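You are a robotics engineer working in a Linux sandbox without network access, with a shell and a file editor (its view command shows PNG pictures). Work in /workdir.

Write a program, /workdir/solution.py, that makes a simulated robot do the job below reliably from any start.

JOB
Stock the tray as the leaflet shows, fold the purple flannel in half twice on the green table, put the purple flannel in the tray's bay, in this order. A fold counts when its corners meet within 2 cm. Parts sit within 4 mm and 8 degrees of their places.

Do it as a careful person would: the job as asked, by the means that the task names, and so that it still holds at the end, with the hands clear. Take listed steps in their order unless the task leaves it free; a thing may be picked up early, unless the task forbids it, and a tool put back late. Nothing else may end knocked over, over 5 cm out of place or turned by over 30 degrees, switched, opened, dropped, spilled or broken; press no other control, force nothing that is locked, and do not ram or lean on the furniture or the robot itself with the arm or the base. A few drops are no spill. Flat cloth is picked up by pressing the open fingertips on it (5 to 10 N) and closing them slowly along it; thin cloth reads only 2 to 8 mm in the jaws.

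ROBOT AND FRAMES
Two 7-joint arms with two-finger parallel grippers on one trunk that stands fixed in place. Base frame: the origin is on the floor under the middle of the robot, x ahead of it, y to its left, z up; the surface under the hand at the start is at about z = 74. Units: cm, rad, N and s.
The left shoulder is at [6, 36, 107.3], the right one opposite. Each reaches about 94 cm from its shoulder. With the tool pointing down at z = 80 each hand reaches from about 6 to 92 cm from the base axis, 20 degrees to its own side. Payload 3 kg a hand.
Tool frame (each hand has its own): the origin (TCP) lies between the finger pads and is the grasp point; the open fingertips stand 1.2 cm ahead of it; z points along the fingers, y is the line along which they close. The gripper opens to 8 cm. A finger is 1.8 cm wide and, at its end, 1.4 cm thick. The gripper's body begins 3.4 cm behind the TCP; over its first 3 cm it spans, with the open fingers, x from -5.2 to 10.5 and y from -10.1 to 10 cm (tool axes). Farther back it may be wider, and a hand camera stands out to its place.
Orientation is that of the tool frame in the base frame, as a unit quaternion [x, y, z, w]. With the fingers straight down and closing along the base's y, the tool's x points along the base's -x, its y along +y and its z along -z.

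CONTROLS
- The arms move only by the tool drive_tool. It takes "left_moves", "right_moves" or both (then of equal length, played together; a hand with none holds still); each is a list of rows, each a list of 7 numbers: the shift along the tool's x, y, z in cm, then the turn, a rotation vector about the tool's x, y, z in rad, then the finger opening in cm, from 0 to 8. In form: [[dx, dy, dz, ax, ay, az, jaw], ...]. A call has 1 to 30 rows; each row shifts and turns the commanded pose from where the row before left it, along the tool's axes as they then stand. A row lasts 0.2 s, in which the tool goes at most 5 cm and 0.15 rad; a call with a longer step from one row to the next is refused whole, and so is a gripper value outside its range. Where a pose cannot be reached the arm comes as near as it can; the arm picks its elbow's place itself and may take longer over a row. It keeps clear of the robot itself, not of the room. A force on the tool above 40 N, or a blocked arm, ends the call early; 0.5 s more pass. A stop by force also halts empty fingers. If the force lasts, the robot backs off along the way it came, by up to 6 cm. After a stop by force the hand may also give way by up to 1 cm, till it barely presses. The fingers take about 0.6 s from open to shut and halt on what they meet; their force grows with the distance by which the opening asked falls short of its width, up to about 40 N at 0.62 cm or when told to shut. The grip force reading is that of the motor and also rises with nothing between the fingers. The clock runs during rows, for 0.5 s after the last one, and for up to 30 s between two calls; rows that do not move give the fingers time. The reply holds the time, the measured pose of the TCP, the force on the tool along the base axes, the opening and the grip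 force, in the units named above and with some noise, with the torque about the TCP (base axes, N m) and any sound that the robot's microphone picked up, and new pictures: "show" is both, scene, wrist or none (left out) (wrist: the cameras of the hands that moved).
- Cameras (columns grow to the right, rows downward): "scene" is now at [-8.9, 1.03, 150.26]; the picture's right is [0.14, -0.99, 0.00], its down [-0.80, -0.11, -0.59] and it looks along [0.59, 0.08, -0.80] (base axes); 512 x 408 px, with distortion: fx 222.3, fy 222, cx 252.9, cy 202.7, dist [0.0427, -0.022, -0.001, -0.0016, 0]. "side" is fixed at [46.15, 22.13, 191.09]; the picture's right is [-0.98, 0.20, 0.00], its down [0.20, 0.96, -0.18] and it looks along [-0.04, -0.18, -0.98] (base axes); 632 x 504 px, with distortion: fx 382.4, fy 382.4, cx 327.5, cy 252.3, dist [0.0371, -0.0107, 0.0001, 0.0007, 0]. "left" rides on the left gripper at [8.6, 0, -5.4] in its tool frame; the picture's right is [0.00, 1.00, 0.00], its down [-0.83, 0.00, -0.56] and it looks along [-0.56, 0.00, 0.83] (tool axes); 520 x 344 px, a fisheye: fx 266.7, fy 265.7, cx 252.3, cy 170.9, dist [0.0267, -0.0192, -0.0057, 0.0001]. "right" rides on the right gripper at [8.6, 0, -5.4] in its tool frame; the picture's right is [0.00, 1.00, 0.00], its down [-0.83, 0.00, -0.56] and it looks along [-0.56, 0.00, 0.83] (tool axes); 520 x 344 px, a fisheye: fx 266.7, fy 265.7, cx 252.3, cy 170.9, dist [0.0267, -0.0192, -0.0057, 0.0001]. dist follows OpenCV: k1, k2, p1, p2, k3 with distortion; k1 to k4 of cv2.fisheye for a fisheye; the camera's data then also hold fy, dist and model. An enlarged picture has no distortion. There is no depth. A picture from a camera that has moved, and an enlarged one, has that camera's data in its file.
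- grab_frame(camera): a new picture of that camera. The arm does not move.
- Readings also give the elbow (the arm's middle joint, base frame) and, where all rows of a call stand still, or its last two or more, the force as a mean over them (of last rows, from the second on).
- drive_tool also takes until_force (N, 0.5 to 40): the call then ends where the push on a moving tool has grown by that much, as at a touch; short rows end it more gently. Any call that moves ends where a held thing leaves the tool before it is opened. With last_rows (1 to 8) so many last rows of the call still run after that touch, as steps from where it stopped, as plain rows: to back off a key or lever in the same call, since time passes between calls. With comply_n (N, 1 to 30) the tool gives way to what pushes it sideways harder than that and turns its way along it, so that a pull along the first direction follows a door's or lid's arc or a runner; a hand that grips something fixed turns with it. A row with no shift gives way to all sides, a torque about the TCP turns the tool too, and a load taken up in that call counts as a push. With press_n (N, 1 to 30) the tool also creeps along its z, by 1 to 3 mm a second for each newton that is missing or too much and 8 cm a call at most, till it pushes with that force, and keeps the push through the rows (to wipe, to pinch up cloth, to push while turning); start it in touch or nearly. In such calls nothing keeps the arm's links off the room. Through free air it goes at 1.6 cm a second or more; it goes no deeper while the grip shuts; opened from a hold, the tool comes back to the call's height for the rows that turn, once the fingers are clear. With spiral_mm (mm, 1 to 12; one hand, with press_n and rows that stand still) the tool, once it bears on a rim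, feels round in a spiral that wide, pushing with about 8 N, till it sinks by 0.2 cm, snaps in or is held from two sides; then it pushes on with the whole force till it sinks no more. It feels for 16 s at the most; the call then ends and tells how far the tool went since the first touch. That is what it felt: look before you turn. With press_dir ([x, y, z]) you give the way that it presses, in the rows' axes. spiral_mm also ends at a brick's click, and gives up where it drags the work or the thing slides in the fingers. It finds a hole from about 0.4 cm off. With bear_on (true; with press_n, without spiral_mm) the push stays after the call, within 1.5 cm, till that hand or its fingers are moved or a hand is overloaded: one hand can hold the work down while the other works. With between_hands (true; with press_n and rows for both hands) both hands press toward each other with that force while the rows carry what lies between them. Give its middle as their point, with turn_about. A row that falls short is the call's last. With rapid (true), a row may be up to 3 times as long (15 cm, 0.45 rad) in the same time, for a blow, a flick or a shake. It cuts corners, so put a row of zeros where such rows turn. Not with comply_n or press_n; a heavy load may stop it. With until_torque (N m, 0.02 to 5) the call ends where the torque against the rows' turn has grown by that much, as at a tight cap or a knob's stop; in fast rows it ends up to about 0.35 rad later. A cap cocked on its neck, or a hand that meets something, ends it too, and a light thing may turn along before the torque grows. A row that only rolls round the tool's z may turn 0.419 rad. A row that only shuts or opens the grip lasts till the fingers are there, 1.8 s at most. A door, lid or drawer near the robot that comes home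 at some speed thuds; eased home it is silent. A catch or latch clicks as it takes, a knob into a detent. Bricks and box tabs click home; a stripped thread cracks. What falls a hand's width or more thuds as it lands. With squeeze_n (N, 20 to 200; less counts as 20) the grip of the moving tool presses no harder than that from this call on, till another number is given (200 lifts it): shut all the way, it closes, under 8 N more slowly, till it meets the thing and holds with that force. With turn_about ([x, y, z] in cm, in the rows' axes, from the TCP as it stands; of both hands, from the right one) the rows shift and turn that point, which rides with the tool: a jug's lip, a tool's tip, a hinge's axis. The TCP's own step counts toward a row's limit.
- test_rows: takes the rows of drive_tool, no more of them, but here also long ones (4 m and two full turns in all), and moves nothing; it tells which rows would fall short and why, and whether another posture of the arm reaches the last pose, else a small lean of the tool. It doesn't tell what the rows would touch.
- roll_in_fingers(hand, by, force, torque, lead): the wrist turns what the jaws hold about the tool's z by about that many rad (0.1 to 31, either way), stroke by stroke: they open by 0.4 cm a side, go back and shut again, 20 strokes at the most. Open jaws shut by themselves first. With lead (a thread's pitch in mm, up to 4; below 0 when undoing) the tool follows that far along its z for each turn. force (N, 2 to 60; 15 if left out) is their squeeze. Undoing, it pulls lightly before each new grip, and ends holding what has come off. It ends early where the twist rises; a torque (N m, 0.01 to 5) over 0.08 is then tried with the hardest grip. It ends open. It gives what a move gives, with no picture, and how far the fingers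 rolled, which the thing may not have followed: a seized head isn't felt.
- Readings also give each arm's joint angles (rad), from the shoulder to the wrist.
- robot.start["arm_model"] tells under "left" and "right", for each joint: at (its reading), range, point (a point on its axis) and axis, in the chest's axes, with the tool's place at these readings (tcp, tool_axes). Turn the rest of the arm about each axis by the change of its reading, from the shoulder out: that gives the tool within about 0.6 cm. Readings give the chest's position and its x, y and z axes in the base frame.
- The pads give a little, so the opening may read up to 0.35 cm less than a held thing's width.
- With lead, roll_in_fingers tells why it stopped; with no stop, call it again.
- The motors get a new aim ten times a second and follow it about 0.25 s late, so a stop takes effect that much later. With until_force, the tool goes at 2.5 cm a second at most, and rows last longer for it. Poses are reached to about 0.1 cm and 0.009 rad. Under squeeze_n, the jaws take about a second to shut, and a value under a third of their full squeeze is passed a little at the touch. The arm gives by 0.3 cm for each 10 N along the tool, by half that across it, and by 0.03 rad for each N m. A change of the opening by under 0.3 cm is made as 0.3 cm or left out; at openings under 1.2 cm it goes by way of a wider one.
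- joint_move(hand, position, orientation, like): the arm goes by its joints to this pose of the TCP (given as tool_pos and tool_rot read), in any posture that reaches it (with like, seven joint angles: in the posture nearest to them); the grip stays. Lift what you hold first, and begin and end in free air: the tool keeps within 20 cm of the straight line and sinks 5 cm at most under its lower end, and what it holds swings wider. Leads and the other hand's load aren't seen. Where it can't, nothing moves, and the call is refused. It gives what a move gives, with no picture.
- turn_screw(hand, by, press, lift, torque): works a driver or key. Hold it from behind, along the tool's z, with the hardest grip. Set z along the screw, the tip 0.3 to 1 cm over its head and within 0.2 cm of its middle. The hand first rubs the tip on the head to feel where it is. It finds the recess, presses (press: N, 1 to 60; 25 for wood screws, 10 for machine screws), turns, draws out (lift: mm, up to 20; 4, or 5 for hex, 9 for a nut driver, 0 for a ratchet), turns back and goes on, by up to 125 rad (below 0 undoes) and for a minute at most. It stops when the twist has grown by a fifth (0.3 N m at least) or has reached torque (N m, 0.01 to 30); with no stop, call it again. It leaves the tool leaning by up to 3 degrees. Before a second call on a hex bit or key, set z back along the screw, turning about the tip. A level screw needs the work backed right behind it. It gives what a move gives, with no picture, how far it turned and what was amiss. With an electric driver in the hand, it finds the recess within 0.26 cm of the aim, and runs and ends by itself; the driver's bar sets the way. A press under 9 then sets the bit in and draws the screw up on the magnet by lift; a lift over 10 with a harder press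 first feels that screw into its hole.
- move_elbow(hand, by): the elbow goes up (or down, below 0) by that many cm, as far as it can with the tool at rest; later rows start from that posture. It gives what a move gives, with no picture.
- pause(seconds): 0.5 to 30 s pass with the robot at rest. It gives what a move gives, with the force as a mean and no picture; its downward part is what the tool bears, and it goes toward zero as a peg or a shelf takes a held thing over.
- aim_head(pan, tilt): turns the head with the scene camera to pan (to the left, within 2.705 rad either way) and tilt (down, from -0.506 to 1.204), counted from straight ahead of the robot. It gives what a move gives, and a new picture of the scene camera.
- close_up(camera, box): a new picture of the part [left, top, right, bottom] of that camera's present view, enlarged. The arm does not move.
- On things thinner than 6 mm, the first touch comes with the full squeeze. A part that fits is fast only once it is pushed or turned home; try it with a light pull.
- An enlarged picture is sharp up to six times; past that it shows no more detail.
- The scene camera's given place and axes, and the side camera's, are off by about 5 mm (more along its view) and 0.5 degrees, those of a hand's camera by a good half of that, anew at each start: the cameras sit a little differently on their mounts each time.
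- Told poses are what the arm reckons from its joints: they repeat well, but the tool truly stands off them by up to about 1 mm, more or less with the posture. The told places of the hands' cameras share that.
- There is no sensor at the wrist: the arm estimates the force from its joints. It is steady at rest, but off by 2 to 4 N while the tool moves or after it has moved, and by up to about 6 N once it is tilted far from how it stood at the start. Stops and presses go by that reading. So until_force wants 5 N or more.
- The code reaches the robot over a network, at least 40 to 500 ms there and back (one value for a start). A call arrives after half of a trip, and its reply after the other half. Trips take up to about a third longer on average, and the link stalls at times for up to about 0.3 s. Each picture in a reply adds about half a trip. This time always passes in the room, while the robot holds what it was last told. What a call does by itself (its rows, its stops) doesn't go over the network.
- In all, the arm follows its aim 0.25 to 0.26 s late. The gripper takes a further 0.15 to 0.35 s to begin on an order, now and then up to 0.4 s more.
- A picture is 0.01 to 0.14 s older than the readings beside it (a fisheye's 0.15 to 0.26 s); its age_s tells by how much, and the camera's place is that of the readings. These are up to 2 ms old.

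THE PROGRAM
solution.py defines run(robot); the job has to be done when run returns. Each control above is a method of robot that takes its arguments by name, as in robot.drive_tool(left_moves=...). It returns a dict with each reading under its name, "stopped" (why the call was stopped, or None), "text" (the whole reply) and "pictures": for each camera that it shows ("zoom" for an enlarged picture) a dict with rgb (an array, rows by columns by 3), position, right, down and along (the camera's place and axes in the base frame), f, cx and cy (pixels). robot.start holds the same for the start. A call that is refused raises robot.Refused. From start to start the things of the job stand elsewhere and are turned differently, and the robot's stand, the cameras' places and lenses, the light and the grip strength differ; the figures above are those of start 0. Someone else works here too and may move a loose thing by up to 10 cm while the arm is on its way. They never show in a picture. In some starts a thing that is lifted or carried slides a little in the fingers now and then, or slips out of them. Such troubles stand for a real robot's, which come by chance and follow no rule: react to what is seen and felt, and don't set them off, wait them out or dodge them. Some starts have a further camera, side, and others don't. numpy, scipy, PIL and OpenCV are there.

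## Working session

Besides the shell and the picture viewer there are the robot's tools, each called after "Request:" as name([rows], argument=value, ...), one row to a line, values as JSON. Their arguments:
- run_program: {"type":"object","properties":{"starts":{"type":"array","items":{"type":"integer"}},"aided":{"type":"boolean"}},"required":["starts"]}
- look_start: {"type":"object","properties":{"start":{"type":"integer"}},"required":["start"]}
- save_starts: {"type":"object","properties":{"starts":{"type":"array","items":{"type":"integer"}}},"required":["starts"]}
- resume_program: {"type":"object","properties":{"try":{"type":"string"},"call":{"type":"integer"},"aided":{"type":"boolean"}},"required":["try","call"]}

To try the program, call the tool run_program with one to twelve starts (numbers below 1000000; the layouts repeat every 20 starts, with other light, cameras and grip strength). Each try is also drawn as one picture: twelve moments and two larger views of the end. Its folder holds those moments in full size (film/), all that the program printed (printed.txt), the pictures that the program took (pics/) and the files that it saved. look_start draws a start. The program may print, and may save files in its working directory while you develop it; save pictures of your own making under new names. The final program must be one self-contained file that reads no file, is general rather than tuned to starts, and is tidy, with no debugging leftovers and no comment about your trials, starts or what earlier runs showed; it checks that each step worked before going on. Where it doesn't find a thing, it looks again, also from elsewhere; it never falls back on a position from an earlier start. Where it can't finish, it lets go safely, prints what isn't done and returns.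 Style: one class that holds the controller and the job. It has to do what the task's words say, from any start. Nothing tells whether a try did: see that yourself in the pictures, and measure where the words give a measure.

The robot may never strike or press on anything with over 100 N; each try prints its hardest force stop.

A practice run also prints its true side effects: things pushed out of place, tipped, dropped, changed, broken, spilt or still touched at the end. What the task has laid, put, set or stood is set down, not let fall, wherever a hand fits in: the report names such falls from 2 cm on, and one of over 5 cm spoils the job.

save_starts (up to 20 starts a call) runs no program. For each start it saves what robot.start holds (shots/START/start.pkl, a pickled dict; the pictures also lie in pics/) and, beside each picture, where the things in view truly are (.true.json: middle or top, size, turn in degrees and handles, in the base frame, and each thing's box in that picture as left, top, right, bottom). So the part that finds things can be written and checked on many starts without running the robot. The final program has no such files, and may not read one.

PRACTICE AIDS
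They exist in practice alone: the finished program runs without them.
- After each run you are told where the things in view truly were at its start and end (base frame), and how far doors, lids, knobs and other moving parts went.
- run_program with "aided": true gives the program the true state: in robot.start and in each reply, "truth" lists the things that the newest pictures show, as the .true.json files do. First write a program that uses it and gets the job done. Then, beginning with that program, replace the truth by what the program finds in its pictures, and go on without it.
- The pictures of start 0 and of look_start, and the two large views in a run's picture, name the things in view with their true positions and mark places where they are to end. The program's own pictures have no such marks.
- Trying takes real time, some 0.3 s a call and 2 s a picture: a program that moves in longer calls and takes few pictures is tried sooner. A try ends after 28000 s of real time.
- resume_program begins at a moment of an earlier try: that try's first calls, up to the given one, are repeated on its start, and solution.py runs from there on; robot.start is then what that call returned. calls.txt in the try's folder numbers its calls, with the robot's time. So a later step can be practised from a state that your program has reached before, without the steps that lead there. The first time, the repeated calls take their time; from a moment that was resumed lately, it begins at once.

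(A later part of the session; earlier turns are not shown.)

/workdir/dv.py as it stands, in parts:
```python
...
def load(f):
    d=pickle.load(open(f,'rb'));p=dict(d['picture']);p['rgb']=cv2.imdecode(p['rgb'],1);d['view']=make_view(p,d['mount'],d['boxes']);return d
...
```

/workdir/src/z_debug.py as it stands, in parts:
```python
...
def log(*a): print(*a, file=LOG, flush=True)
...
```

```bash
cd /workdir; echo == 49; sed -n '1,/^pink t/p' runs/024_start49/log.txt | grep "^calib\|held\|tray\|grip\|^[a-z]* t " | cut -c1-110; echo == 38; sed -n '1,/^black t/p' runs/024_start38/log.txt | grep "^calib\|held\|tray\|grip\|^[a-z]* t " | cut -c1-110; echo == 44; tail -n 16 runs/024_start44/log.txt | cut -c1-150; echo; grep -H "STOP" runs/024*/log.txt | grep -v "as was" | cut -c10-130
```

```text
== 49
calibrate left [ 0.07  0.26 -0.06  0.04  0.    0.06] 0.95 E[0.01 0.04 0.  ] y0 t0/0
calibrate scene [0. 0. 0. 0. 0. 0.] 0.43 E[0.01 0.04 0.  ] y0 t0/0
yellow t 29.5
  held 0.66 0.82 0.82 dev [ 0.14  0.07 -0.16][0. 0. 0.] E[-0.08  0.02  0.19] y-1 t0/0
  grip 2.61 22.7
  held 0.68 0.85 0.57 dev [ 0.08 -0.01 -0.08][-0.  0. -2.] E[ 0.02 -0.04  0.13] y0 t0/0
  tray 0.18 E[ 9.04 -0.28  0.  ] y18 t0/0
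  held 0.68 0.79 0.48 dev [ 0.15  0.01 -0.17][ 0. -0.  1.] E[-0.1   0.05  0.29] y-1 t0/0
  tray 0.56 E[-1.05  0.05  0.  ] y0 t0/0
  held 0.66 0.82 0.56 dev [ 0.15 -0.01 -0.11][ 0. -0. -2.] E[-0.18  0.09  0.38] y1 t0/1
  tray 0.57 E[-1.05  0.06  0.  ] y0 t0/0
  held 0.65 0.80 0.56 dev [ 0.02 -0.04 -0.06][0. 2. 2.] E[-0.02 -0.11  0.07] y-4 t1/1
yellow t 110.6
  held 0.63 0.78 0.54 dev [ 0.1  -0.06 -0.11][-0.  0.  2.] E[-0.1   0.02  0.2 ] y-2 t0/0
  grip 2.61 21.9
  held 0.66 0.85 0.55 dev [ 0.2   0.01 -0.22][-0.  0.  0.] E[-0.15  0.1   0.36] y0 t0/1
  tray 0.00 E[ 9.77 -0.43  0.  ] y15 t0/0
  held 0.67 0.82 0.49 dev [ 0.11 -0.   -0.08][ 0. -0. -1.] E[-0.23  0.09  0.35] y1 t0/1
  tray 0.56 E[-1.06  0.06  0.  ] y0 t0/0
  held 0.68 0.84 0.55 dev [ 0.05  0.   -0.08][ 0. -0. -0.] E[-0.27  0.13  0.43] y0 t0/1
  tray 0.04 E[8.89 0.23 0.  ] y17 t0/0
  held 0.66 0.82 0.56 dev [ 0.11 -0.02 -0.15][0. 1. 1.] E[-0.07  0.03  0.2 ] y-1 t1/1
black t 178.5
  held 0.76 0.89 0.46 dev [ 0.07  0.01 -0.29][ 0.  0. -1.] E[-0.16  0.01  0.22] y-1 t0/0
  grip 2.61 21.8
  held 0.68 0.71 0.60 dev [-0.15 -0.03  0.03][ 0. -1.  1.] E[ 0.14 -0.16 -0.09] y-4 t0/1
  tray 0.58 E[-0.5   0.03  0.  ] y0 t0/0
  held 0.65 0.77 0.67 dev [-0.07 -0.02 -0.03][ 0.  1. -1.] E[ 0.1  -0.17 -0.16] y-4 t1/1
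  tray 0.24 E[ 9.81 -3.03  0.  ] y10 t0/0
  held 0.64 0.81 0.61 dev [ 0.12  0.01 -0.15][ 0.  2. -1.] E[ 0.06 -0.06  0.05] y-3 t2/1
  tray 0.61 E[-0.49  0.05  0.  ] y0 t0/0
  tray 0.96 E[0.   0.01 0.  ] y0 t0/0
pink t 239.6
== 38
calibrate left [ 0.12 -0.04 -0.19  0.45 -0.38  0.01] 0.97 E[0.11 0.03 0.  ] y0 t0/0
calibrate scene [0. 0. 0. 0. 0. 0.] 0.36 E[0.11 0.03 0.  ] y0 t0/0
yellow t 28.9
  held 0.76 0.80 0.46 dev [ 0.1  -0.05 -0.09][-0.  1.  0.] E[ 0.06 -0.02  0.06] y3 t0/0
  grip 2.62 40.4
  held 0.73 0.79 0.56 dev [ 0.2   0.03 -0.11][-0. -1.  1.] E[0.07 0.04 0.16] y2 t1/0
yellow t 67.3
  held 0.61 0.81 0.62 dev [ 0.21  0.08 -0.29][ 0. -0. -4.] E[-0.05  0.08  0.3 ] y-1 t1/0
  grip 2.6 40.7
  held 0.63 0.89 0.55 dev [ 0.23  0.06 -0.32][-0. -0. -5.] E[-0.07  0.07  0.29] y-0 t1/1
  tray 0.22 E[12.94  1.67  0.  ] y20 t0/0
  held 0.69 0.92 0.51 dev [ 0.11 -0.04 -0.08][ 0. -1. -1.] E[-0.19  0.15  0.37] y2 t1/1
  tray 0.16 E[10.64  0.2   0.  ] y19 t0/0
  held 0.67 0.93 0.49 dev [ 0.08  0.   -0.09][ 0. -0.  0.] E[-0.21  0.14  0.52] y1 t0/1
  tray 0.19 E[9.56 0.4  0.  ] y16 t0/0
  held 0.61 0.86 0.51 dev [ 0.24  0.02 -0.33][-0. -1. -4.] E[-0.05  0.08  0.38] y1 t1/0
black t 147.3
== 44
    stock('tumbler')
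    ~~~~~^^^^^^^^^^^
  File "solution.py", line 1591, in stock
    if self.stock_part(name):
       ~~~~~~~~~~~~~~~^^^^^^
  File "solution.py", line 1248, in stock_part
    if not self.set_down(name, plan) and self.holds(plan.grasp):
           ~~~~~~~~~~~~~^^^^^^^^^^^^
  File "solution.py", line 1219, in set_down
    self.sight_tray(view, [(self.tool('left') @ held, shape.low, shape.high)])
    ~~~~~~~~~~~~~~~^^^^^^^^^^^^^^^^^^^^^^^^^^^^^^^^^^^^^^^^^^^^^^^^^^^^^^^^^^^
  File "solution.py", line 1013, in sight_tray
    self.parts[name] = X @ inv(self.tray) @ self.parts[name]
                                            ~~~~~~~~~~^^^^^^
KeyError: 'soap'


start38/log.txt:  STOP stopped in row 5 (left hand): the held thing left the tool; the commanded pose is now the measured
start39/log.txt:  STOP stopped in row 8 (left hand): the held thing left the tool; the commanded pose is now the measured
start40/log.txt:  STOP stopped in row 11 (right hand): the force on the tool passed its limit at 44 N (the readings are f
start44/log.txt:  STOP stopped in row 13 (left hand): the held thing left the tool; the commanded pose is now the measure
start45/log.txt:  STOP stopped in row 9 (right hand): the force on the tool passed its limit at 42 N (the readings are fr
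start45/log.txt:  STOP stopped in row 11 (left hand): the force on the tool passed its limit at 47 N (the readings are fr
start47/log.txt:  STOP stopped in row 3 (right hand): the force on the tool passed its limit at 44 N (the readings are fr
start49/log.txt:  STOP stopped in row 11 (left hand): the force on the tool passed its limit at 52 N (the readings are fr
```

```bash
cd /workdir; cat > tt.py <<'E'
# tray truth timeline: python3 tt.py run...
import sys,pickle,glob,numpy as np
for run in sys.argv[1:]:
    L=open(run+'/log.txt','rb').read();last=None
    for f in sorted(glob.glob(run+'/d*.pkl')):
        d=pickle.load(open(f,'rb'));t=d['truth'].get('welcome tray')
        if t is None: continue
        c=np.array([*t['centre'][:2],t['yaw']])
        if last is not None and abs(c-last)[:2].max()>0.15:
            ls=L[:d['line']].decode().splitlines();head=[l for l in ls if ' t ' in l[:9]][-1][:14]
            print(run[-2:],f[-7:-4],(c-last).round(1),head,'|',' | '.join(l.strip()[:24] for l in ls[-4:]))
        last=c
E
python3 tt.py runs/024_start* runs/023_start3[67]; python3 - <<'E'
import subprocess,cv2,numpy as np
o=[]
for r,p in (('runs/024_start49','tray 0.[015]'),('runs/024_start38','tray 0.[12]')):
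    subprocess.run(['python3','dv.py',r,p,'2']);o.append(cv2.imread('v/a.png'))
cv2.imwrite('v/a.png',np.vstack(o))
E
```

```text
38 097 [ 0.4  2.  -2. ] soap t 329.2 | end [45.59  4.7  77.85]  | see open 0.28 own [[38.2 | state 2 t 591.8 area 250 | hover open 0.28 own [[38
42 075 [ 0.1  0.6 -1. ] soap t 195.1 | end [49.11  3.05 77.81]  | see open 0.26 own [[42.6 | state 2 t 512.2 area 240 | hover open 0.26 own [[42
43 101 [ 0.3  1.3 -1. ] soap t 388.6 | end [44.99  8.79 77.81]  | see open 0.27 own [[39.0 | state 2 t 628.9 area 243 | hover open 0.27 own [[39
45 100 [ 0.2  0.9 -1. ] soap t 311.3 | end [45.47 -1.7  77.77]  | see open 0.27 own [[38.5 | state 2 t 627.3 area 252 | hover open 0.27 own [[38
48 090 [-0.2  0.   0. ] soap t 343.4 | changed 0.01 | press [-1.3, 1.4, 6.1] | pinch 4 1.26 | see open 0.26 own [[51.5
37 051 [ 0.   0.9 -1. ] soap t 139.0 | changed 0.01 | press [-2.0, -2.7, 8.5]  | pinch 1 0.37 0.39 | lying open 0.49 own [[48
d005.pkl   tray 0.18 E[ 9.04 -0.28  0.  ] y18 t0/0
d007.pkl   tray 0.56 E[-1.05  0.05  0.  ] y0 t0/0
d014.pkl   tray 0.22 E[12.94  1.67  0.  ] y20 t0/0
d016.pkl   tray 0.16 E[10.64  0.2   0.  ] y19 t0/0
```

View /workdir/v/a.png

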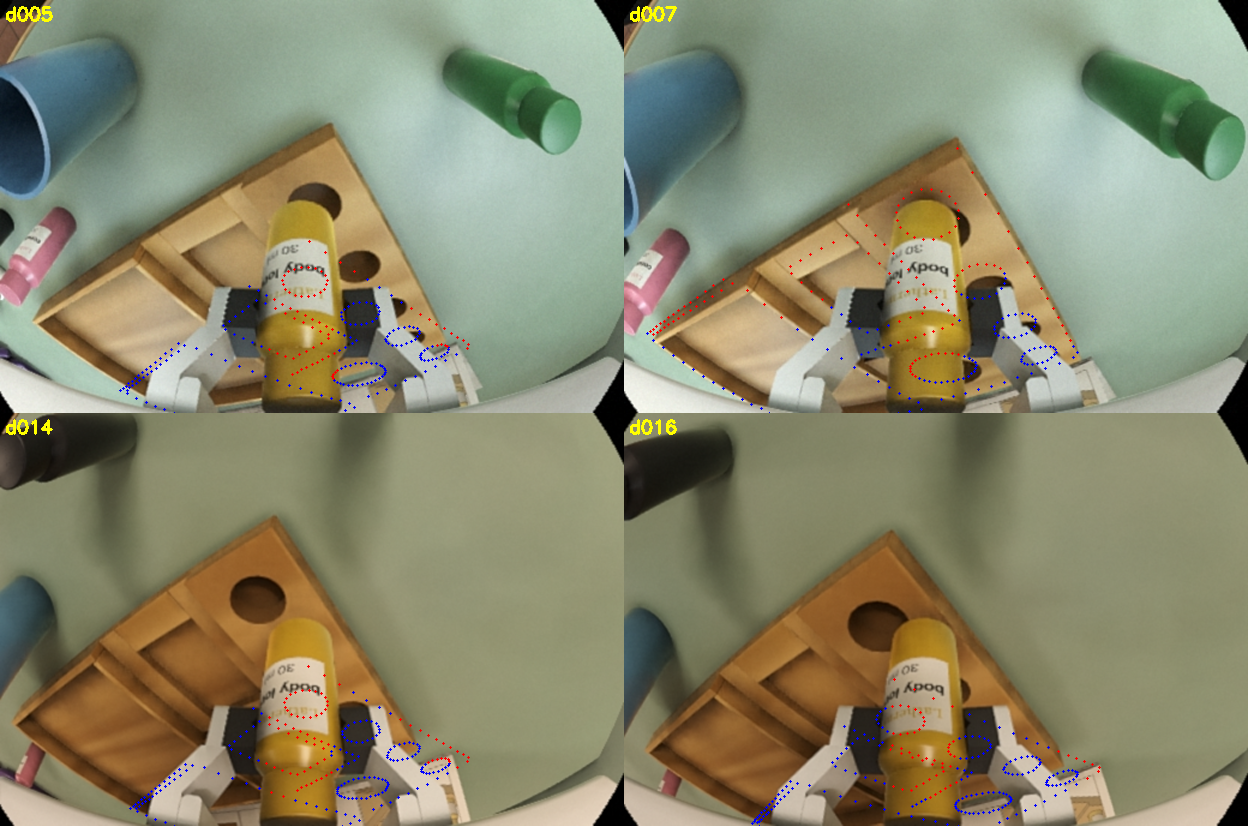

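```bash
cd /workdir; sed -n 95,546p src/a_vision.py
```

```text
def disc(radius, z):
    return ring(radius, radius, radius, z)


def trace(corners, count, closed=True):
    """Evenly spaced points along a polygon, with their tangents."""
    corners = np.asarray(corners, float)
    if closed:
        corners = np.vstack([corners, corners[:1]])
    steps = np.diff(corners, axis=0)
    ends = np.cumsum(norm(steps, axis=1))
    way = (np.arange(count) + 0.5) / count * ends[-1]
    side = np.searchsorted(ends, way)
    tangents = unit(steps)[side]
    return corners[side + 1] - (ends[side] - way)[:, None] * tangents, tangents


def joined(lines):
    return np.vstack([line[0] for line in lines]), np.vstack([line[1] for line in lines])


def box_distance(box, points):
    X, low, high = box
    local = apply(inv(X), points)
    return norm(np.maximum(np.maximum(low - local, local - high), 0), axis=-1)


def hidden(eye, points, boxes, margin=0.15):
    """Which points lie in or behind one of the boxes (pose, low corner, high corner), seen from eye."""
    covered = np.zeros(points.shape[:-1], bool)
    for X, low, high in boxes:
        start = apply(inv(X), eye)
        ray = apply(inv(X), points) - start + 1e-9
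        a, b = (np.array(low) - margin - start) / ray, (np.array(high) + margin - start) / ray
        enter, leave = np.minimum(a, b).max(-1), np.maximum(a, b).min(-1)
        covered |= (enter < leave) & (enter < 1) & (leave > 0)
    return covered


# ---------------------------------------------------------------- the things of the job

def make_shape(pieces, rims, half, height):
    """A part: convex pieces and top rims about the middle of its foot; its long side or label points along x."""
    pieces = [np.vstack(rings) for rings in pieces]
    wall = [ring(half[0], half[1], min(half[1], 0.8 if half[0] > half[1] else 9), z, 16)
            for z in np.linspace(0, height, int(height) + 2)]
    return SimpleNamespace(pieces=pieces, rims=rims, half=half, height=height, round=half[0] == half[1],
                           low=np.array([-half[0], -half[1], 0]), high=np.array([*half, height]),
                           middle=np.array([0, 0, height / 2]), skin=np.vstack(wall))


BOTTLE = make_shape([[disc(1.25, 0), disc(1.32, 0.1), disc(1.32, 6), disc(1, 6.7)], [disc(1, 6.7), disc(1, 8)]],
                    [disc(1, 8)], (1.33, 1.33), 8)
TUMBLER = make_shape([[disc(2.45, 0), disc(2.7, 8)]], [disc(2.7, 8), disc(2.44, 8)], (2.7, 2.7), 8)
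DISH = make_shape([[ring(3.5, 2.3, 0.8, 0), ring(3.65, 2.45, 0.9, 0.25), ring(3.7, 2.5, 0.9, 2)]],
                  [ring(3.7, 2.5, 0.9, 2), ring(3.44, 2.24, 0.65, 2)], (3.7, 2.5), 2)
SOAP = make_shape([[ring(2.8 - inset, 1.8 - inset, 0.6 - inset, z) for inset, z in
                    ((0.45, 0), (0.13, 0.13), (0, 0.45), (0, 1.95), (0.13, 2.27), (0.45, 2.4))]], [], (2.8, 1.8), 2.4)
BOTTLES = ('yellow', 'black', 'pink', 'green')
SHAPES = {**dict.fromkeys(BOTTLES, BOTTLE), 'tumbler': TUMBLER, 'dish': DISH, 'soap': SOAP}
LABEL_ARC, LABEL_RADIUS, LABEL_LOW, LABEL_HIGH = 73, 1.35, 2.5, 5.5

# The tray's frame lies under its middle, with x from the front to the back and the bottles' holes toward +y.
FLOOR, DECK, WALL = 0.6, 2.2, 2.8
HOLES = [(x, 15.1) for x in (-8.1, -2.7, 2.7, 8.1)]
TUMBLER_HOLE, RECESS, BAY = (5.2, 8.1), (-5.0, 8.12), (0.0, -7.15)
TRAY_EDGES = joined(
    [trace(disc(1.43, DECK) + at(hole, 0), 20) for hole in HOLES]
    + [trace(disc(2.6, DECK) + at(TUMBLER_HOLE, 0), 32),
       trace(ring(3.82, 2.64, 0, 1.4, 4) + at(RECESS, 0), 28),
       trace(at([(-10.9, 17.9), (10.9, 17.9), (10.9, 4)], DECK), 28, closed=False),
       trace(at([(-11, 3), (-11, -18), (11, -18), (11, 3)], WALL), 45, closed=False),
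       trace(at([(-10.45, -17), (-10.45, 3.05), (10, 3.05)], WALL), 28, closed=False),
       trace(at([(-10.9, 12.4), (0, 12.4), (0, 3.8)], DECK), 28, closed=False)])
TRAY_BLOCKS = (((-11, 12.4, 0), (11, 18, DECK)), ((0, 3, 0), (11, 12.4, DECK)), ((-11, 3, 0), (0, 12.4, 1.4)))
TRAY_SKIN = np.vstack([trace(at([(-11, 3.4), (-11, -18), (11, -18), (11, 3.4)], WALL), 90)[0],
                       at(grid(span(11, 1), np.arange(13, 18.5)), DECK).reshape(-1, 3),
                       at(grid(np.arange(12), np.arange(4, 13)), DECK).reshape(-1, 3),
                       at(grid(np.arange(-11, 0), np.arange(4, 13)), 1.4).reshape(-1, 3)])

# The leaflet's frame lies at the middle of its foot, with x toward its back; FACE turns that frame into its face.
FACE = pose(turn=(0, 28, 0))
FACE_HALF, FACE_HEIGHT = 21.0, 29.8
FACE_CORNERS = apply(FACE, [(0, FACE_HALF, 0), (0, -FACE_HALF, 0), (0, -FACE_HALF, FACE_HEIGHT),
                            (0, FACE_HALF, FACE_HEIGHT)])
LEAFLET_SKIN = apply(FACE, grid([0], span(FACE_HALF, 1.5), np.linspace(0, FACE_HEIGHT, 21)).reshape(-1, 3))

SIDE = 30.0
OUTLINE_STEP = 0.2

# Mean and spread of log(red / green), log(blue / green) and log(brightness), each taken relative to the table's.
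COLOURS = {
    'table': ((0, 0, -0.1), (0.04, 0.05, 0.45)),
    'yellow': ((0.26, -0.9, 0.15), (0.07, 0.25, 0.4)),
    'black': ((0.07, 0.06, -1.25), (0.07, 0.1, 0.4)),
    'pink': ((0.5, 0.18, 0.15), (0.15, 0.08, 0.35)),
    'green': ((-0.45, -0.38, -0.35), (0.17, 0.13, 0.45)),
    'tumbler': ((-0.35, 0.35, -0.6), (0.22, 0.16, 0.8)),
    'dish': ((0.11, 0.08, 0.25), (0.04, 0.05, 0.3)),
    'soap': ((0.19, -0.12, 0.35), (0.04, 0.06, 0.28)),
    'wood': ((0.35, -0.4, -0.1), (0.09, 0.14, 0.55)),
    'flannel': ((0.38, 0.6, -0.5), (0.12, 0.17, 0.7)),
    'floor': ((0.6, -0.08, -0.6), (0.12, 0.1, 0.45)),
}
TABLE_COLOUR = np.array([-0.11, -0.15, 5.0], np.float32)


def hand_boxes(X, gap):
    """Boxes around the fingers, then the palm, then the rest of a hand at X."""
    boxes = []
    for wide, thick, near, far in ((0.95, 1.5, -0.6, 1.2), (1.05, 2.1, -1.8, -0.6), (1.1, 2.7, -3.4, -1.8)):
        boxes.append((X, (-wide, gap / 2, near), (wide, gap / 2 + thick, far)))
        boxes.append((X, (-wide, -gap / 2 - thick, near), (wide, -gap / 2, far)))
    return boxes + [(X, (-3.2, -10.2, -12), (3.2, 10.2, -3.4)), (X, (-5.2, -5, -22), (5.2, 5, -3.4)),
                    (X, (0, -5, -12), (10.5, 5, -3.4))]


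# ---------------------------------------------------------------- pictures

def log_colour(rgb):
    level = np.log(np.asarray(rgb, np.float32) + 6)
    return np.stack([level[..., 0] - level[..., 1], level[..., 2] - level[..., 1], level.max(-1)], -1)


def relative_colour(view):
    """The picture's colours relative to that of the green table, which takes the camera's cast out."""
    colour = log_colour(cv2.GaussianBlur(view.rgb, (0, 0), 0.6))
    points = at(grid(np.arange(35, 100), np.arange(-70, 60)), TABLE)
    on_table = sample(colour, project(view, points))[in_sight(view, points)]
    table = TABLE_COLOUR
    for colours, width in ((on_table, (0.1, 0.22, 0.9)), (on_table, (0.05, 0.08, 0.6)), (colour, (0.04, 0.07, 0.5))):
        green = colours[(abs(colours - table) < width).all(-1)]
        if len(green) > 100:
            table = np.median(green, axis=0)
    return colour - table


def colour_maps(colour):
    """For each colour of the job, how likely each pixel is to show it."""
    odds = {name: np.exp(-0.5 * (((colour - np.float32(mean)) / np.float32(spread)) ** 2).sum(-1))
            for name, (mean, spread) in COLOURS.items()}
    total = sum(odds.values()) + 0.003
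    return {name: odd / total for name, odd in odds.items()}


def make_view(picture, mount, boxes=()):
    """mount is the camera's true offset and turn from its told place; boxes are what stands in its way."""
    rgb = np.ascontiguousarray(picture['rgb'], np.uint8)
    view = SimpleNamespace(picture=picture, rgb=rgb, mount=mount, boxes=list(boxes),
                           tone=cv2.GaussianBlur(np.sqrt(rgb.astype(np.float32) / 255 + 0.01), (0, 0), 0.8))
    view.eye = camera_frame(view)[0]
    view.colour = relative_colour(view)
    view.colours = colour_maps(view.colour)
    return view


def camera_frame(view):
    told = np.array([view.picture[axis] for axis in ('right', 'down', 'along')], float)
    return view.picture['position'] + view.mount[:3] @ told, pose(turn=view.mount[3:])[:3, :3] @ told


def project(view, points):
    eye, axes = camera_frame(view)
    x, y, z = np.moveaxis((np.asarray(points, float) - eye) @ axes.T, -1, 0)
    lens = view.picture
    k = lens.get('dist')
    if lens.get('model') == 'fisheye':
        r = np.hypot(x, y) + 1e-9
        t = np.minimum(np.arctan2(r, z), 1.4)
        scale = t * (1 + t ** 2 * (k[0] + t ** 2 * (k[1] + t ** 2 * (k[2] + t ** 2 * k[3])))) / r
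        a, b = x * scale, y * scale
    else:
        a, b = x / np.maximum(z, 0.1), y / np.maximum(z, 0.1)
        if k is not None:
            r2 = np.minimum(a * a + b * b, 3)
            scale = 1 + r2 * (k[0] + r2 * (k[1] + r2 * k[4]))
            a, b = (a * scale + 2 * k[2] * a * b + k[3] * (r2 + 2 * a * a),
                    b * scale + k[2] * (r2 + 2 * b * b) + 2 * k[3] * a * b)
    return np.stack([lens['cx'] + lens['f'] * a, lens['cy'] + lens.get('fy', lens['f']) * b], -1)


def sample(image, pixels):
    rows = pixels.reshape(-1, pixels.shape[-2], 2).astype(np.float32)
    values = cv2.remap(image, rows, None, cv2.INTER_LINEAR, borderMode=cv2.BORDER_REPLICATE)
    return values.reshape(pixels.shape[:-1] + image.shape[2:])


def in_picture(view, pixels):
    return ((pixels > 4) & (pixels < np.array(view.rgb.shape[1::-1]) - 5)).all(-1)


def in_sight(view, points, boxes=()):
    return in_picture(view, project(view, points)) & ~hidden(view.eye, points, view.boxes + list(boxes))


def share(view, name, points, boxes=()):
    """How likely the view shows that colour at each point; zero where it can't see the point."""
    return sample(view.colours[name], project(view, points)) * in_sight(view, points, boxes)


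def pixels_and_normals(view, points, tangents):
    pixels = project(view, points)
    along = unit(project(view, points + 0.05 * tangents) - pixels)
    return pixels, np.stack([-along[:, 1], along[:, 0]], 1)


def nearest_edges(view, points, tangents, reach):
    """For points of a line, the picture's edge within reach pixels across it: places, normals and weights."""
    pixels, normals = pixels_and_normals(view, points, tangents)
    offsets = span(reach + 1, 0.5)
    across = pixels[:, None] + offsets[None, :, None] * normals[:, None]
    along = normals[:, None, ::-1] * (1, -1)
    profile = sum(sample(view.tone, across + step * along) for step in (-1.5, 0, 1.5)) / 3
    slope = norm(profile[:, 2:] - profile[:, :-2], axis=-1)
    before, here, after, offsets = slope[:, :-2], slope[:, 1:-1], slope[:, 2:], offsets[2:-2]
    merit = here * np.exp(-0.5 * (offsets / reach) ** 2) * (here >= before) * (here >= after)
    best = np.arange(len(points)), merit.argmax(1)
    bend = np.minimum(before[best] - 2 * here[best] + after[best], -1e-6)
    shift = offsets[best[1]] + np.clip(0.25 * (before[best] - after[best]) / bend, -0.5, 0.5)
    return pixels + shift[:, None] * normals, normals, np.minimum(here[best] / 0.03, 1) * (merit[best] > 0)


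def fit_edges(views, lines, place, spread, reaches, boxes=()):
    """Robust least squares of a model's lines on the edges in the views.

    place(x) gives the model's pose for the parameters x, which are expected at zero within spread, and
    lines(view, pose) its lines. Returns x and the share of the lines in sight that found their edge.
    """
    spread = np.array(spread, float)
    x, support = np.zeros(len(spread)), 0.0
    for reach in reaches:
        X = place(x)
        matches = []
        for view in views:
            points, tangents = lines(view, X)
            seen = in_sight(view, apply(X, points), boxes)
            if seen.sum() > 5:
                points, tangents = points[seen], tangents[seen]
                matches.append((view, points, *nearest_edges(view, apply(X, points), tangents @ X[:3, :3].T, reach)))
        if not matches:
            return x, 0.0

        def misses(trial):
            Y = place(trial)
            return np.concatenate([((project(m[0], apply(Y, m[1])) - m[2]) * m[3]).sum(1) for m in matches])

        strength, miss = np.concatenate([m[4] for m in matches]), misses(x)
        slopes = np.stack([(misses(x + step) - miss) * 100 for step in np.diag(spread) / 100], 1)
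        change = np.zeros(len(x))
        for _ in range(6):
            weight = strength / (1 + ((miss + slopes @ change) / (0.3 * reach)) ** 2)
            change = -np.linalg.solve(slopes.T @ (weight[:, None] * slopes) + np.eye(len(x)),
                                      slopes.T @ (weight * miss) + x / spread)
        x = x + change * spread
        support = (strength * (abs(misses(x)) < 1.2)).sum() / max(len(miss), 30)
    return x, support


def fit_flat(views, lines, X, reaches, spread=(0.5, 0.5, 4), boxes=()):
    """Fits the place and yaw of a thing that rests at about X."""
    def place(x):
        return pose(X[:3, 3] + at(x, 0), (0, 0, x[2])) @ pose(-X[:3, 3]) @ X

    x, support = fit_edges(views, lines, place, spread, reaches, boxes)
    return place(x), support


def search(view, lines, poses, shifts, colour=None, middle=None, boxes=()):
    """Tries each pose with each shift; returns the best by contrast across its lines and colour within them."""
    best = (-1.0, poses[0])
    step = np.sort(norm(shifts - shifts[0], axis=1))[1]
    for X in poses:
        points, tangents = lines(view, X)
        points, tangents = apply(X, points), tangents @ X[:3, :3].T
        seen = ~hidden(view.eye, points, view.boxes + list(boxes))
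        if seen.sum() < 10:
            continue
        points, tangents = points[seen], tangents[seen]
        across = pixels_and_normals(view, points, tangents)[1]
        across *= max(1.2, 0.7 * step * view.picture['f'] / norm(points.mean(0) - view.eye))
        pixels = project(view, points + shifts[:, None])
        merit = np.minimum(norm(sample(view.tone, pixels + across) - sample(view.tone, pixels - across), axis=-1)
                           / 0.15, 1)
        if colour:
            inner = 0.75 * points + 0.25 * apply(X, middle) + shifts[:, None]
            merit = 0.6 * merit + 0.4 * sample(view.colours[colour], project(view, inner))
        inside = in_picture(view, pixels)
        merit = (merit * inside).sum(1) / np.maximum(inside.sum(1), 0.6 * len(seen))
        if merit.max() > best[0]:
            best = (merit.max(), pose(shifts[merit.argmax()]) @ X)
    return best


def level_shifts(half, step):
    return at(grid(span(half, step), span(half, step)).reshape(-1, 2), 0)


def part_lines(shape, label=False):
    """The lines function of a part: its outline, the rims that face the eye and perhaps its label's edges."""
    def lines(view, X):
        eye = apply(inv(X), view.eye)
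        look = unit(shape.middle - eye)
        plane = np.linalg.svd(look[None])[2][1:]

        def flat(points):
            return ((points - eye) @ plane.T / ((points - eye) @ look)[:, None] * 1000).astype(np.float32)

        found, nearer = [], []
        for piece in sorted(shape.pieces, key=lambda piece: norm(piece.mean(0) - eye)):
            hull = piece[cv2.convexHull(flat(piece), returnPoints=False).ravel()]
            points, tangents = trace(hull, int(np.clip(8 * np.ptp(piece, axis=0).max(), 24, 56)))
            free = [all(cv2.pointPolygonTest(other, tuple(map(float, p)), False) < 0 for other in nearer)
                    for p in flat(points)]
            found.append((points[free], tangents[free]))
            nearer.append(flat(hull))
        found += [trace(rim, 28) for rim in shape.rims if eye[2] > rim[0, 2] + 0.5]
        if label:
            arc = LABEL_RADIUS * bearing(np.linspace(-LABEL_ARC, LABEL_ARC, 20)).T
            points, tangents = trace(np.vstack([at(arc, LABEL_LOW), at(arc[::-1], LABEL_HIGH)]), 60)
            facing = (unit(points[:, :2]) * unit(eye[:2] - points[:, :2])).sum(1) > 0.35
            found.append((points[facing], tangents[facing]))
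        return joined(found)
    return lines


def tray_lines(view, X):
    return TRAY_EDGES


def label_votes(view, X, boxes=()):
    """For each whole degree, how well the view agrees with the label of the bottle at X facing that way."""
    angles = np.arange(360.0)
    around = LABEL_RADIUS * bearing(angles).T

    def band(heights):
        points = apply(X, np.stack([at(around, z) for z in heights]))
        return np.median(sample(view.tone, project(view, points)), axis=0), in_sight(view, points, boxes).all(0)

    (paper, paper_seen), (bare, bare_seen) = band(np.linspace(4.4, 5.3, 10)), band(np.linspace(5.68, 5.9, 3))
    facing = (unit(around) * unit(apply(inv(X), view.eye)[:2] - around)).sum(1) > 0.35
    vote = np.clip(((paper - bare).max(1) - 0.07) / 0.04, -1, 1) * (facing & paper_seen & bare_seen)
    return np.where(abs(wrap(angles[:, None] - angles)) < LABEL_ARC, 1, -1) @ vote


def label_turn(votes):
    """The turn that the votes ask for, and how far off it may be."""
    likely = np.flatnonzero(votes >= votes.max() - 4)
    turn = heading(bearing(likely).sum(1))
    return turn, abs(wrap(likely - turn)).max()


def resting_poses(shape, xy, z, fallen):
    """The ways in which a part can rest with its middle over xy."""
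    if not fallen:
        return [standing(xy, yaw, z) for yaw in ([0] if shape.round else range(0, 180, 10))]
    if shape.round:
        return [standing(xy, yaw, z + shape.half[1]) @ pose(turn=(0, 90, 0)) @ pose(-shape.middle)
                for yaw in range(0, 360, 12)]
    return [standing(xy, yaw, z + shape.half[1]) @ pose(turn=(90, 0, 0)) @ pose(-shape.middle)
            for yaw in range(0, 180, 10)]


def colour_spots(view, name, centre, half, boxes=()):
    """Places on the table, best first, where the view shows a patch of that part's colour and size."""
    shape, cell = SHAPES[name], 0.4
    points = at(grid(span(half[0], cell), span(half[1], cell)) + centre[:2], TABLE + 0.6 * shape.height)
    pixels, seen = project(view, points), in_sight(view, points, boxes)
    own = sample(view.colours[name], pixels) * seen
    ground = sample(view.colours['table'] + view.colours['wood'] + view.colours['flannel'], pixels)
    size = 0.6 * shape.half[1] / cell
    merit = ((cv2.GaussianBlur(own, (0, 0), size) - cv2.GaussianBlur(own, (0, 0), 3.5 * size))
             * np.minimum(cv2.GaussianBlur(ground, (0, 0), 3 / cell) / 0.5, 1))
    peaks = np.argwhere((merit == cv2.dilate(merit, np.ones((15, 15), np.uint8))) & (merit > 0.08))
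    return [points[tuple(peak)][:2] for peak in sorted(peaks, key=lambda peak: -merit[tuple(peak)])[:3]]


def fit_part(view, name, X, boxes=()):
    """The merit, from 0 to 1, and the fitted pose of a part that rests at about X."""
    shape = SHAPES[name]
    X, support = fit_flat([view], part_lines(shape), X, (5, 4, 3, 2), (0.4, 0.4, 4), boxes)
    merit = search(view, part_lines(shape), [X], level_shifts(0.1, 0.1), name, shape.middle, boxes)[0]
    return (merit + support) / 2, X


def match_part(view, name, xy, z, fallen=False, boxes=()):
    """Like fit_part for a part that rests near xy, turned in any way."""
    shape = SHAPES[name]
    lines = part_lines(shape)
    X = search(view, lines, resting_poses(shape, xy, z, fallen), level_shifts(2.1, 0.3), name, shape.middle, boxes)[1]
    X = search(view, lines, [X], level_shifts(0.4, 0.1), name, shape.middle, boxes)[1]
    return fit_part(view, name, X, boxes)


def find_tray(view):
    """Fits the tray's edges to the largest patch of wood, which glare may make as pale as the soap."""
    cell = 0.4
    points = at(grid(np.arange(15, 110, cell), np.arange(-70, 75, cell)), TABLE + DECK)
    wood = np.uint8(share(view, 'wood', points) + share(view, 'soap', points) > 0.4)
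    wood = cv2.morphologyEx(wood, cv2.MORPH_CLOSE, np.ones((3, 3), np.uint8))
    count, labels, stats, _ = cv2.connectedComponentsWithStats(
        cv2.morphologyEx(wood, cv2.MORPH_OPEN, np.ones((13, 13), np.uint8)))
    if count < 2:
        return None
    patch = points[labels == 1 + stats[1:, cv2.CC_STAT_AREA].argmax()][:, :2]
    centre, _, angle = cv2.minAreaRect(np.float32(patch))
    poses = [standing(centre, angle + quarter + turn) for quarter in (0, 90, 180, 270) for turn in span(8, 2)]
    X, support = fit_flat([view], tray_lines, search(view, tray_lines, poses, level_shifts(8, 0.5))[1], (3, 2, 2))
    return X if support > 0.4 else None


def find_leaflet(view):
    """Looks for a sheet of the leaflet's size, paler and less green than what lies around it."""
    paper = np.float32((abs(view.colour - (0.17, 0.04, 0.2)) < (0.11, 0.17, 0.7)).all(-1))
    edge, tangents = trace(FACE_CORNERS, 40)
    outward = np.cross(FACE[:3, 0], tangents)
    outward *= np.sign((edge - edge.mean(0)) @ outward[0])[0]
    best = (0.35, None)
    feet = at(grid(np.arange(45, 110, 1.2), np.arange(-45, 65, 1.2)).reshape(-1, 1, 2), TABLE)
    for yaw in span(36, 4):
        inner, outer = (sample(paper, project(view, feet + apply(pose(turn=(0, 0, yaw)), edge + way * outward)))
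                        for way in (-0.9, 1.5))
        merit = (inner - outer).mean(1)
        if merit.max() > best[0]:
            best = (merit.max(), standing(feet[merit.argmax(), 0], yaw))
    if best[1] is None:
        return None
    return fit_flat([view], lambda view, X: trace(FACE_CORNERS, 80), best[1], (3, 2), (1, 1, 3))[0]


def read_leaflet(view, leaflet):
    """The bottles from the front hole to the back one, by the dots in the leaflet's drawing from above."""
    points = apply(leaflet @ FACE, grid([0], span(FACE_HALF, 0.1), np.arange(0, FACE_HEIGHT, 0.1))[0])
    colour = log_colour(sample(view.rgb, project(view, points)))
    colour -= np.median(colour[colour[..., 2] > np.percentile(colour[..., 2], 60)], axis=0)
    brown = np.uint8((colour[..., 0] > 0.15) & (colour[..., 1] < -0.25))
    brown = cv2.morphologyEx(cv2.morphologyEx(brown, cv2.MORPH_CLOSE, np.ones((5, 5), np.uint8)),
                             cv2.MORPH_OPEN, np.ones((3, 3), np.uint8))
    count, _, stats, _ = cv2.connectedComponentsWithStats(brown)
    if count < 2:
        return None
    front, right, depth, width, _ = stats[1 + stats[1:, cv2.CC_STAT_AREA].argmax()]
    if abs(width / depth - 36 / 22) > 0.2:
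        return None
    dots = []
    for x, y in HOLES:
        row, column = int(right + (y + 18) / 36 * width), int(front + (x + 11) / 22 * depth)
        dots.append(np.median(colour[row - 1:row + 2, column - 1:column + 2].reshape(-1, 3), axis=0))
    inks = np.array([(0.2, -0.75, -0.4), (0, 0, -1.7), (0.5, 0.1, -0.4), (-0.5, -0.4, -1)])
    cost = norm((np.array(dots)[:, None] - inks) * (1, 1, 0.5), axis=-1)
    chosen = linear_sum_assignment(cost)[1]
    return [BOTTLES[i] for i in chosen] if cost[range(4), chosen].max() < 0.6 else None
```

```bash
cd /workdir; grep -H "calibrate scene" runs/024*/log.txt | cut -c10-100; ls runs/024_start38/pics | head -n 24 | tr '\n' ' '; head -n 24 runs/024_start38/calls.txt | cut -c1-100; cat m.py
```

```text
start38/log.txt:calibrate scene [0. 0. 0. 0. 0. 0.] 0.36 E[0.11 0.03 0.  ] y0 t0/0
start39/log.txt:calibrate scene [ 0.07  0.03 -0.47  0.28  0.12  0.49] 0.98 E[0.09 0.03 0.  
start40/log.txt:calibrate scene [ 0.12  0.34  0.9   0.02 -0.32 -0.05] 1.00 E[0.05 0.1  0.  
start41/log.txt:calibrate scene [-0.13  0.2  -0.01  0.   -0.46 -0.41] 1.00 E[0.07 0.09 0.  
start42/log.txt:calibrate scene [ 0.16 -0.3   0.69  0.09 -0.02  0.  ] 1.00 E[0.12 0.1  0.  
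start43/log.txt:calibrate scene [-0.09  0.24 -0.33 -0.15  0.34 -0.17] 0.99 E[0.03 0.01 0.  
start44/log.txt:calibrate scene [-0.43  0.32 -0.75 -0.54 -0.33  0.38] 0.99 E[-0.06  0.01  0
start45/log.txt:calibrate scene [ 0.3   0.12  0.16 -0.2   0.34  0.04] 1.00 E[0.08 0.16 0.  
start46/log.txt:calibrate scene [-0.11 -0.08  0.5  -0.25 -0.15  0.1 ] 1.00 E[0.09 0.14 0.  
start47/log.txt:calibrate scene [ 0.18  0.29 -0.24  0.17  0.06  0.27] 0.99 E[0.12 0.1  0.  
start48/log.txt:calibrate scene [0. 0. 0. 0. 0. 0.] 0.31 E[0.   0.09 0.  ] y0 t0/0
start49/log.txt:calibrate scene [0. 0. 0. 0. 0. 0.] 0.43 E[0.01 0.04 0.  ] y0 t0/0
000_left.json 000_left.png 000_right.json 000_right.png 000_scene.json 000_scene.png 000_side.json 000_side.png 004_scene.json 004_scene.png 005_scene.json 005_scene.png 006_zoom.json 006_zoom.png 009_left.json 009_left.png 011_left.json 011_left.png 014_left.json 014_left.png 016_scene.json 016_scene.png 017_zoom.json 017_zoom.png 1 3.0 s drive_tool
2 8.1 s drive_tool
3 9.3 s aim_head
4 9.7 s grab_frame
5 12.5 s close_up
6 16.1 s drive_tool
7 16.2 s grab_frame
8 20.0 s drive_tool
9 20.1 s grab_frame
10 23.1 s drive_tool
11 23.3 s grab_frame
12 27.0 s drive_tool
13 27.1 s grab_frame
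14 27.5 s close_up
15 28.9 s aim_head
16 29.1 s grab_frame
17 31.2 s close_up
18 31.6 s close_up
19 32.0 s close_up
20 40.4 s drive_tool
21 40.6 s grab_frame
22 43.2 s drive_tool
23 43.4 s grab_frame
24 45.8 s drive_tool
#!/usr/bin/env python3
# m.py out cols width files...
import sys,cv2,numpy as np,os
out,cols,w=sys.argv[1],int(sys.argv[2]),int(sys.argv[3]);ims=[]
for f in sys.argv[4:]:
    im=cv2.imread(f);s=w/im.shape[1]
    im=cv2.resize(im,None,fx=s,fy=s,interpolation=cv2.INTER_CUBIC if s>1 else cv2.INTER_AREA)
    cv2.putText(im,os.path.basename(f)[:-4],(3,12),0,0.42,(0,0,255),1);ims.append(im)
h=max(i.shape[0] for i in ims)
ims=[cv2.copyMakeBorder(i,0,h-i.shape[0],0,w-i.shape[1],0) for i in ims]
while len(ims)%cols: ims.append(np.zeros_like(ims[0]))
cv2.imwrite(out,np.vstack([np.hstack(ims[i:i+cols]) for i in range(0,len(ims),cols)]))
```

```bash
cd /workdir; python3 m.py v/a.png 3 420 runs/024_start38/pics/016_scene.png runs/024_start38/pics/017_zoom.png runs/024_start49/pics/017_zoom.png; cat t5.py | head -n 20; ls runs/024_start38/pics | sed -n 25,32p
```

```text
from t1 import *
L=[(k,f'runs/021_start{k}/pics/005_scene.png') for k in(27,29,31,32)]+[(k,f'runs/017_start{k}/pics/001_scene.png') for k in range(20,26)]+[(k,f'shots/{k}/pics/000_scene.png') for k in list(range(20))+list(range(100,120))]
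for k,f in L:
    T=truth(k);v=make_view(load(f),np.zeros(6));X=find_tray(v);Lf=find_leaflet(v);o=f'{k} '
    tab=(log_colour(cv2.GaussianBlur(v.rgb,(0,0),.6))-v.colour)[0,0];o+=str(tab)
    if X is not None: e=X[:2,3]-T['welcome tray']['centre'][:2];o+=f' tray {e} {heading(X[:,0]):.0f}'
    else:o+=' NOTRAY'
    if Lf is not None:
        if 'leaflet' in T:o+=f" leaf {apply(Lf,[9.6,0,0])[:2]-T['leaflet']['centre'][:2]} {heading(Lf[:,0])-T['leaflet']['yaw']-90:.0f}"
    else:o+=' NOLEAF'
    print(o)
018_scene.json
018_scene.png
019_scene.json
019_scene.png
020_zoom.json
020_zoom.png
021_zoom.json
021_zoom.png
```

View /workdir/v/a.png

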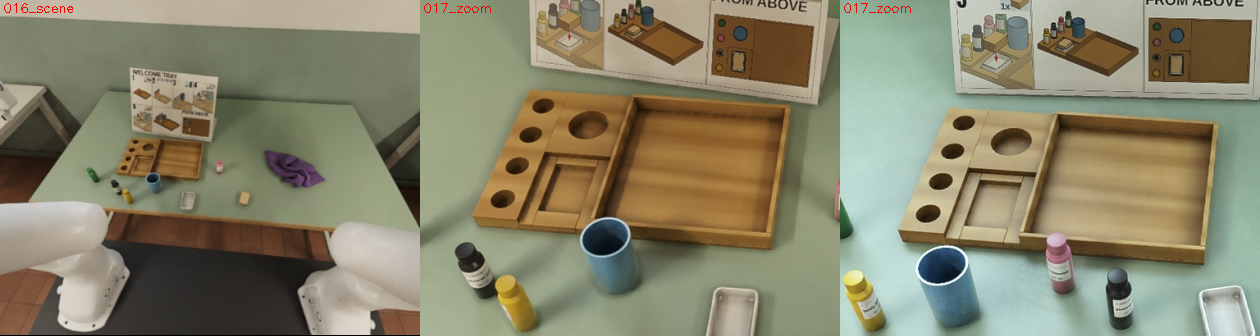

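```bash
cd /workdir; for s in 39 41 44 45 47; do echo == $s; awk '/^soap t/{n++} n>=1{print} /EXP/{if($5+0>1||$5+0<-1||$4!~/^\[-?0/ )exit}' runs/024_start$s/log.txt | grep -v "tray" | tail -n 11 | cut -c1-105; done; for s in 42 49; do echo == $s;  awk '/^dish t/{n++} n>=1{print} /^soap t/{exit}' runs/024_start$s/log.txt | grep "plan\|check\|STOP" | cut -c1-80; done
```

```text
== 39
  plan cost 7.8 pitch 0 yaw -0 place yaw 0
  sight soap 0.84 E[0.06 0.01 0.  ] y0 t0/0
  plan cost 1.2 pitch 0 yaw -87 spot
  sight soap 0.70 E[-0.04 -0.22  0.  ] y-2 t0/0
  held 0.60 0.50 0.72 dev [-0.76 -0.03  0.23][-0. 13.  0.] E[-0.04 -0.83 -0.26] y-2 t13/0
  grip 5.58 39.8
  held 0.66 0.76 0.77 dev [-0.08 -0.05  0.09][ 0.  3. -0.] E[ 0.25 -0.17 -0.13] y-2 t3/0
  down (0, 0) above 0.00 [2.3, -0.3, 2.3]
  sight soap 0.73 E[ 0.11 -0.11  0.  ] y0 t0/0
  check [  4.89 -15.27  -0.5 ] turn 61.7
EXP 2.2 True [  4.9 -15.2   0.2] 61.0 0
== 41
  plan cost 0.8 pitch 0 yaw 43 spot
  sight soap 0.68 E[0.03 0.08 0.  ] y0 t0/0
  plan cost 0.6 pitch 0 yaw 40 spot
  sight soap 0.67 E[0.06 0.1  0.  ] y0 t0/0
  held 0.55 0.75 0.75 dev [-0.28  0.09  0.12][-0.  3.  0.] E[ 0.21  0.3  -0.15] y0 t3/0
  grip 5.56 22.2
  held 0.70 0.86 0.86 dev [-0.19  0.15  0.02][-0.  3.  0.] E[ 0.35  0.09 -0.09] y0 t3/0
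  down (0, 0) above 0.06 [-1.0, -1.4, -1.3]
  sight soap 0.71 E[0.16 0.04 0.  ] y0 t0/0
  check [  4.82 -15.38  -0.5 ] turn 90.0
EXP 2.9 False [  4.6 -15.5   0.2] 89.0 0
== 44
soap t 196.8
  plan cost 1.3 pitch 22 yaw 4 spot
  sight soap 0.59 E[-0.01  0.05  0.  ] y2 t0/0
  plan cost 1.0 pitch 22 yaw 3 spot
  sight soap 0.62 E[-0.04 -0.02  0.  ] y-0 t0/0
  held 0.69 0.75 0.71 dev [-0.31 -0.    0.31][0. 0. 0.] E[ 0.38 -0.04 -0.11] y-0 t0/0
  grip 5.58 22.8
  held 0.72 0.88 0.74 dev [-0.15  0.13  0.13][-0.  1.  0.] E[ 0.27  0.08 -0.02] y-0 t1/0
  down (0, 0) above 0.66 [-1.3, -0.9, 0.7]
  not seen soap 0.53
EXP 2.7 False [ 4.9 26.9 -0.4] -60.0 0
== 45
  plan cost 1.2 pitch -22 yaw -103 spot
  sight soap 0.91 E[-0.09  0.01  0.  ] y2 t0/0
  plan cost 1.0 pitch -22 yaw -104 spot
  sight soap 0.92 E[-0.1  0.   0. ] y1 t0/0
  held 0.82 0.99 0.85 dev [-0.11  0.05  0.09][-0.  0.  0.] E[-0.05 -0.13 -0.18] y1 t0/0
  grip 3.57 22.5
  held 0.62 0.59 0.56 dev [-0.09  0.1   0.01][-0. -0. -0.] E[ 0.02  0.1  -0.08] y-0 t0/0
  down (0, 0) above -0.09 [0.6, -0.5, 2.6]
  sight soap 0.87 E[-0.    0.11  0.  ] y1 t0/0
  check [-5.06 26.74 -1.1 ] turn 30.3
EXP 2.7 True [-5.4 26.8 -0.4] 29.0 0
== 47
  no plan
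  sight soap 0.89 E[-0.   -0.03  0.  ] y2 t0/0
  no plan
  sight soap 0.87 E[-0.01 -0.03  0.  ] y2 t0/0
  no plan
  sight soap 0.88 E[-0.01 -0.06  0.  ] y2 t0/0
  no plan
  sight soap 0.87 E[ 0.03 -0.02  0.  ] y2 t0/0
  no plan
  sight soap 0.86 E[ 0.04 -0.01  0.  ] y2 t0/0
EXP 2.5 False [-13.2 -35.7  -0.4] -90.0 0
== 42
  plan cost 0.4 pitch 0 yaw -26 spot
  plan cost 0.4 pitch 0 yaw -26 spot
  check [  4.96 -15.29   0.  ] turn -29.6
  plan cost 0.4 pitch 0 yaw -30 spot
  plan cost 0.4 pitch 0 yaw -30 spot
  check [  5.   -15.29   0.  ] turn -30.2
== 49
  plan cost 0.5 pitch 0 yaw -74 spot
  plan cost 0.3 pitch 0 yaw -74 spot
  check [-14.67  27.12  -0.6 ] turn -60.3
  plan cost 0.2 pitch 0 yaw 30 spot
  plan cost 0.2 pitch 0 yaw 30 spot
  check [-14.78  27.22  -0.6 ] turn -60.1
```

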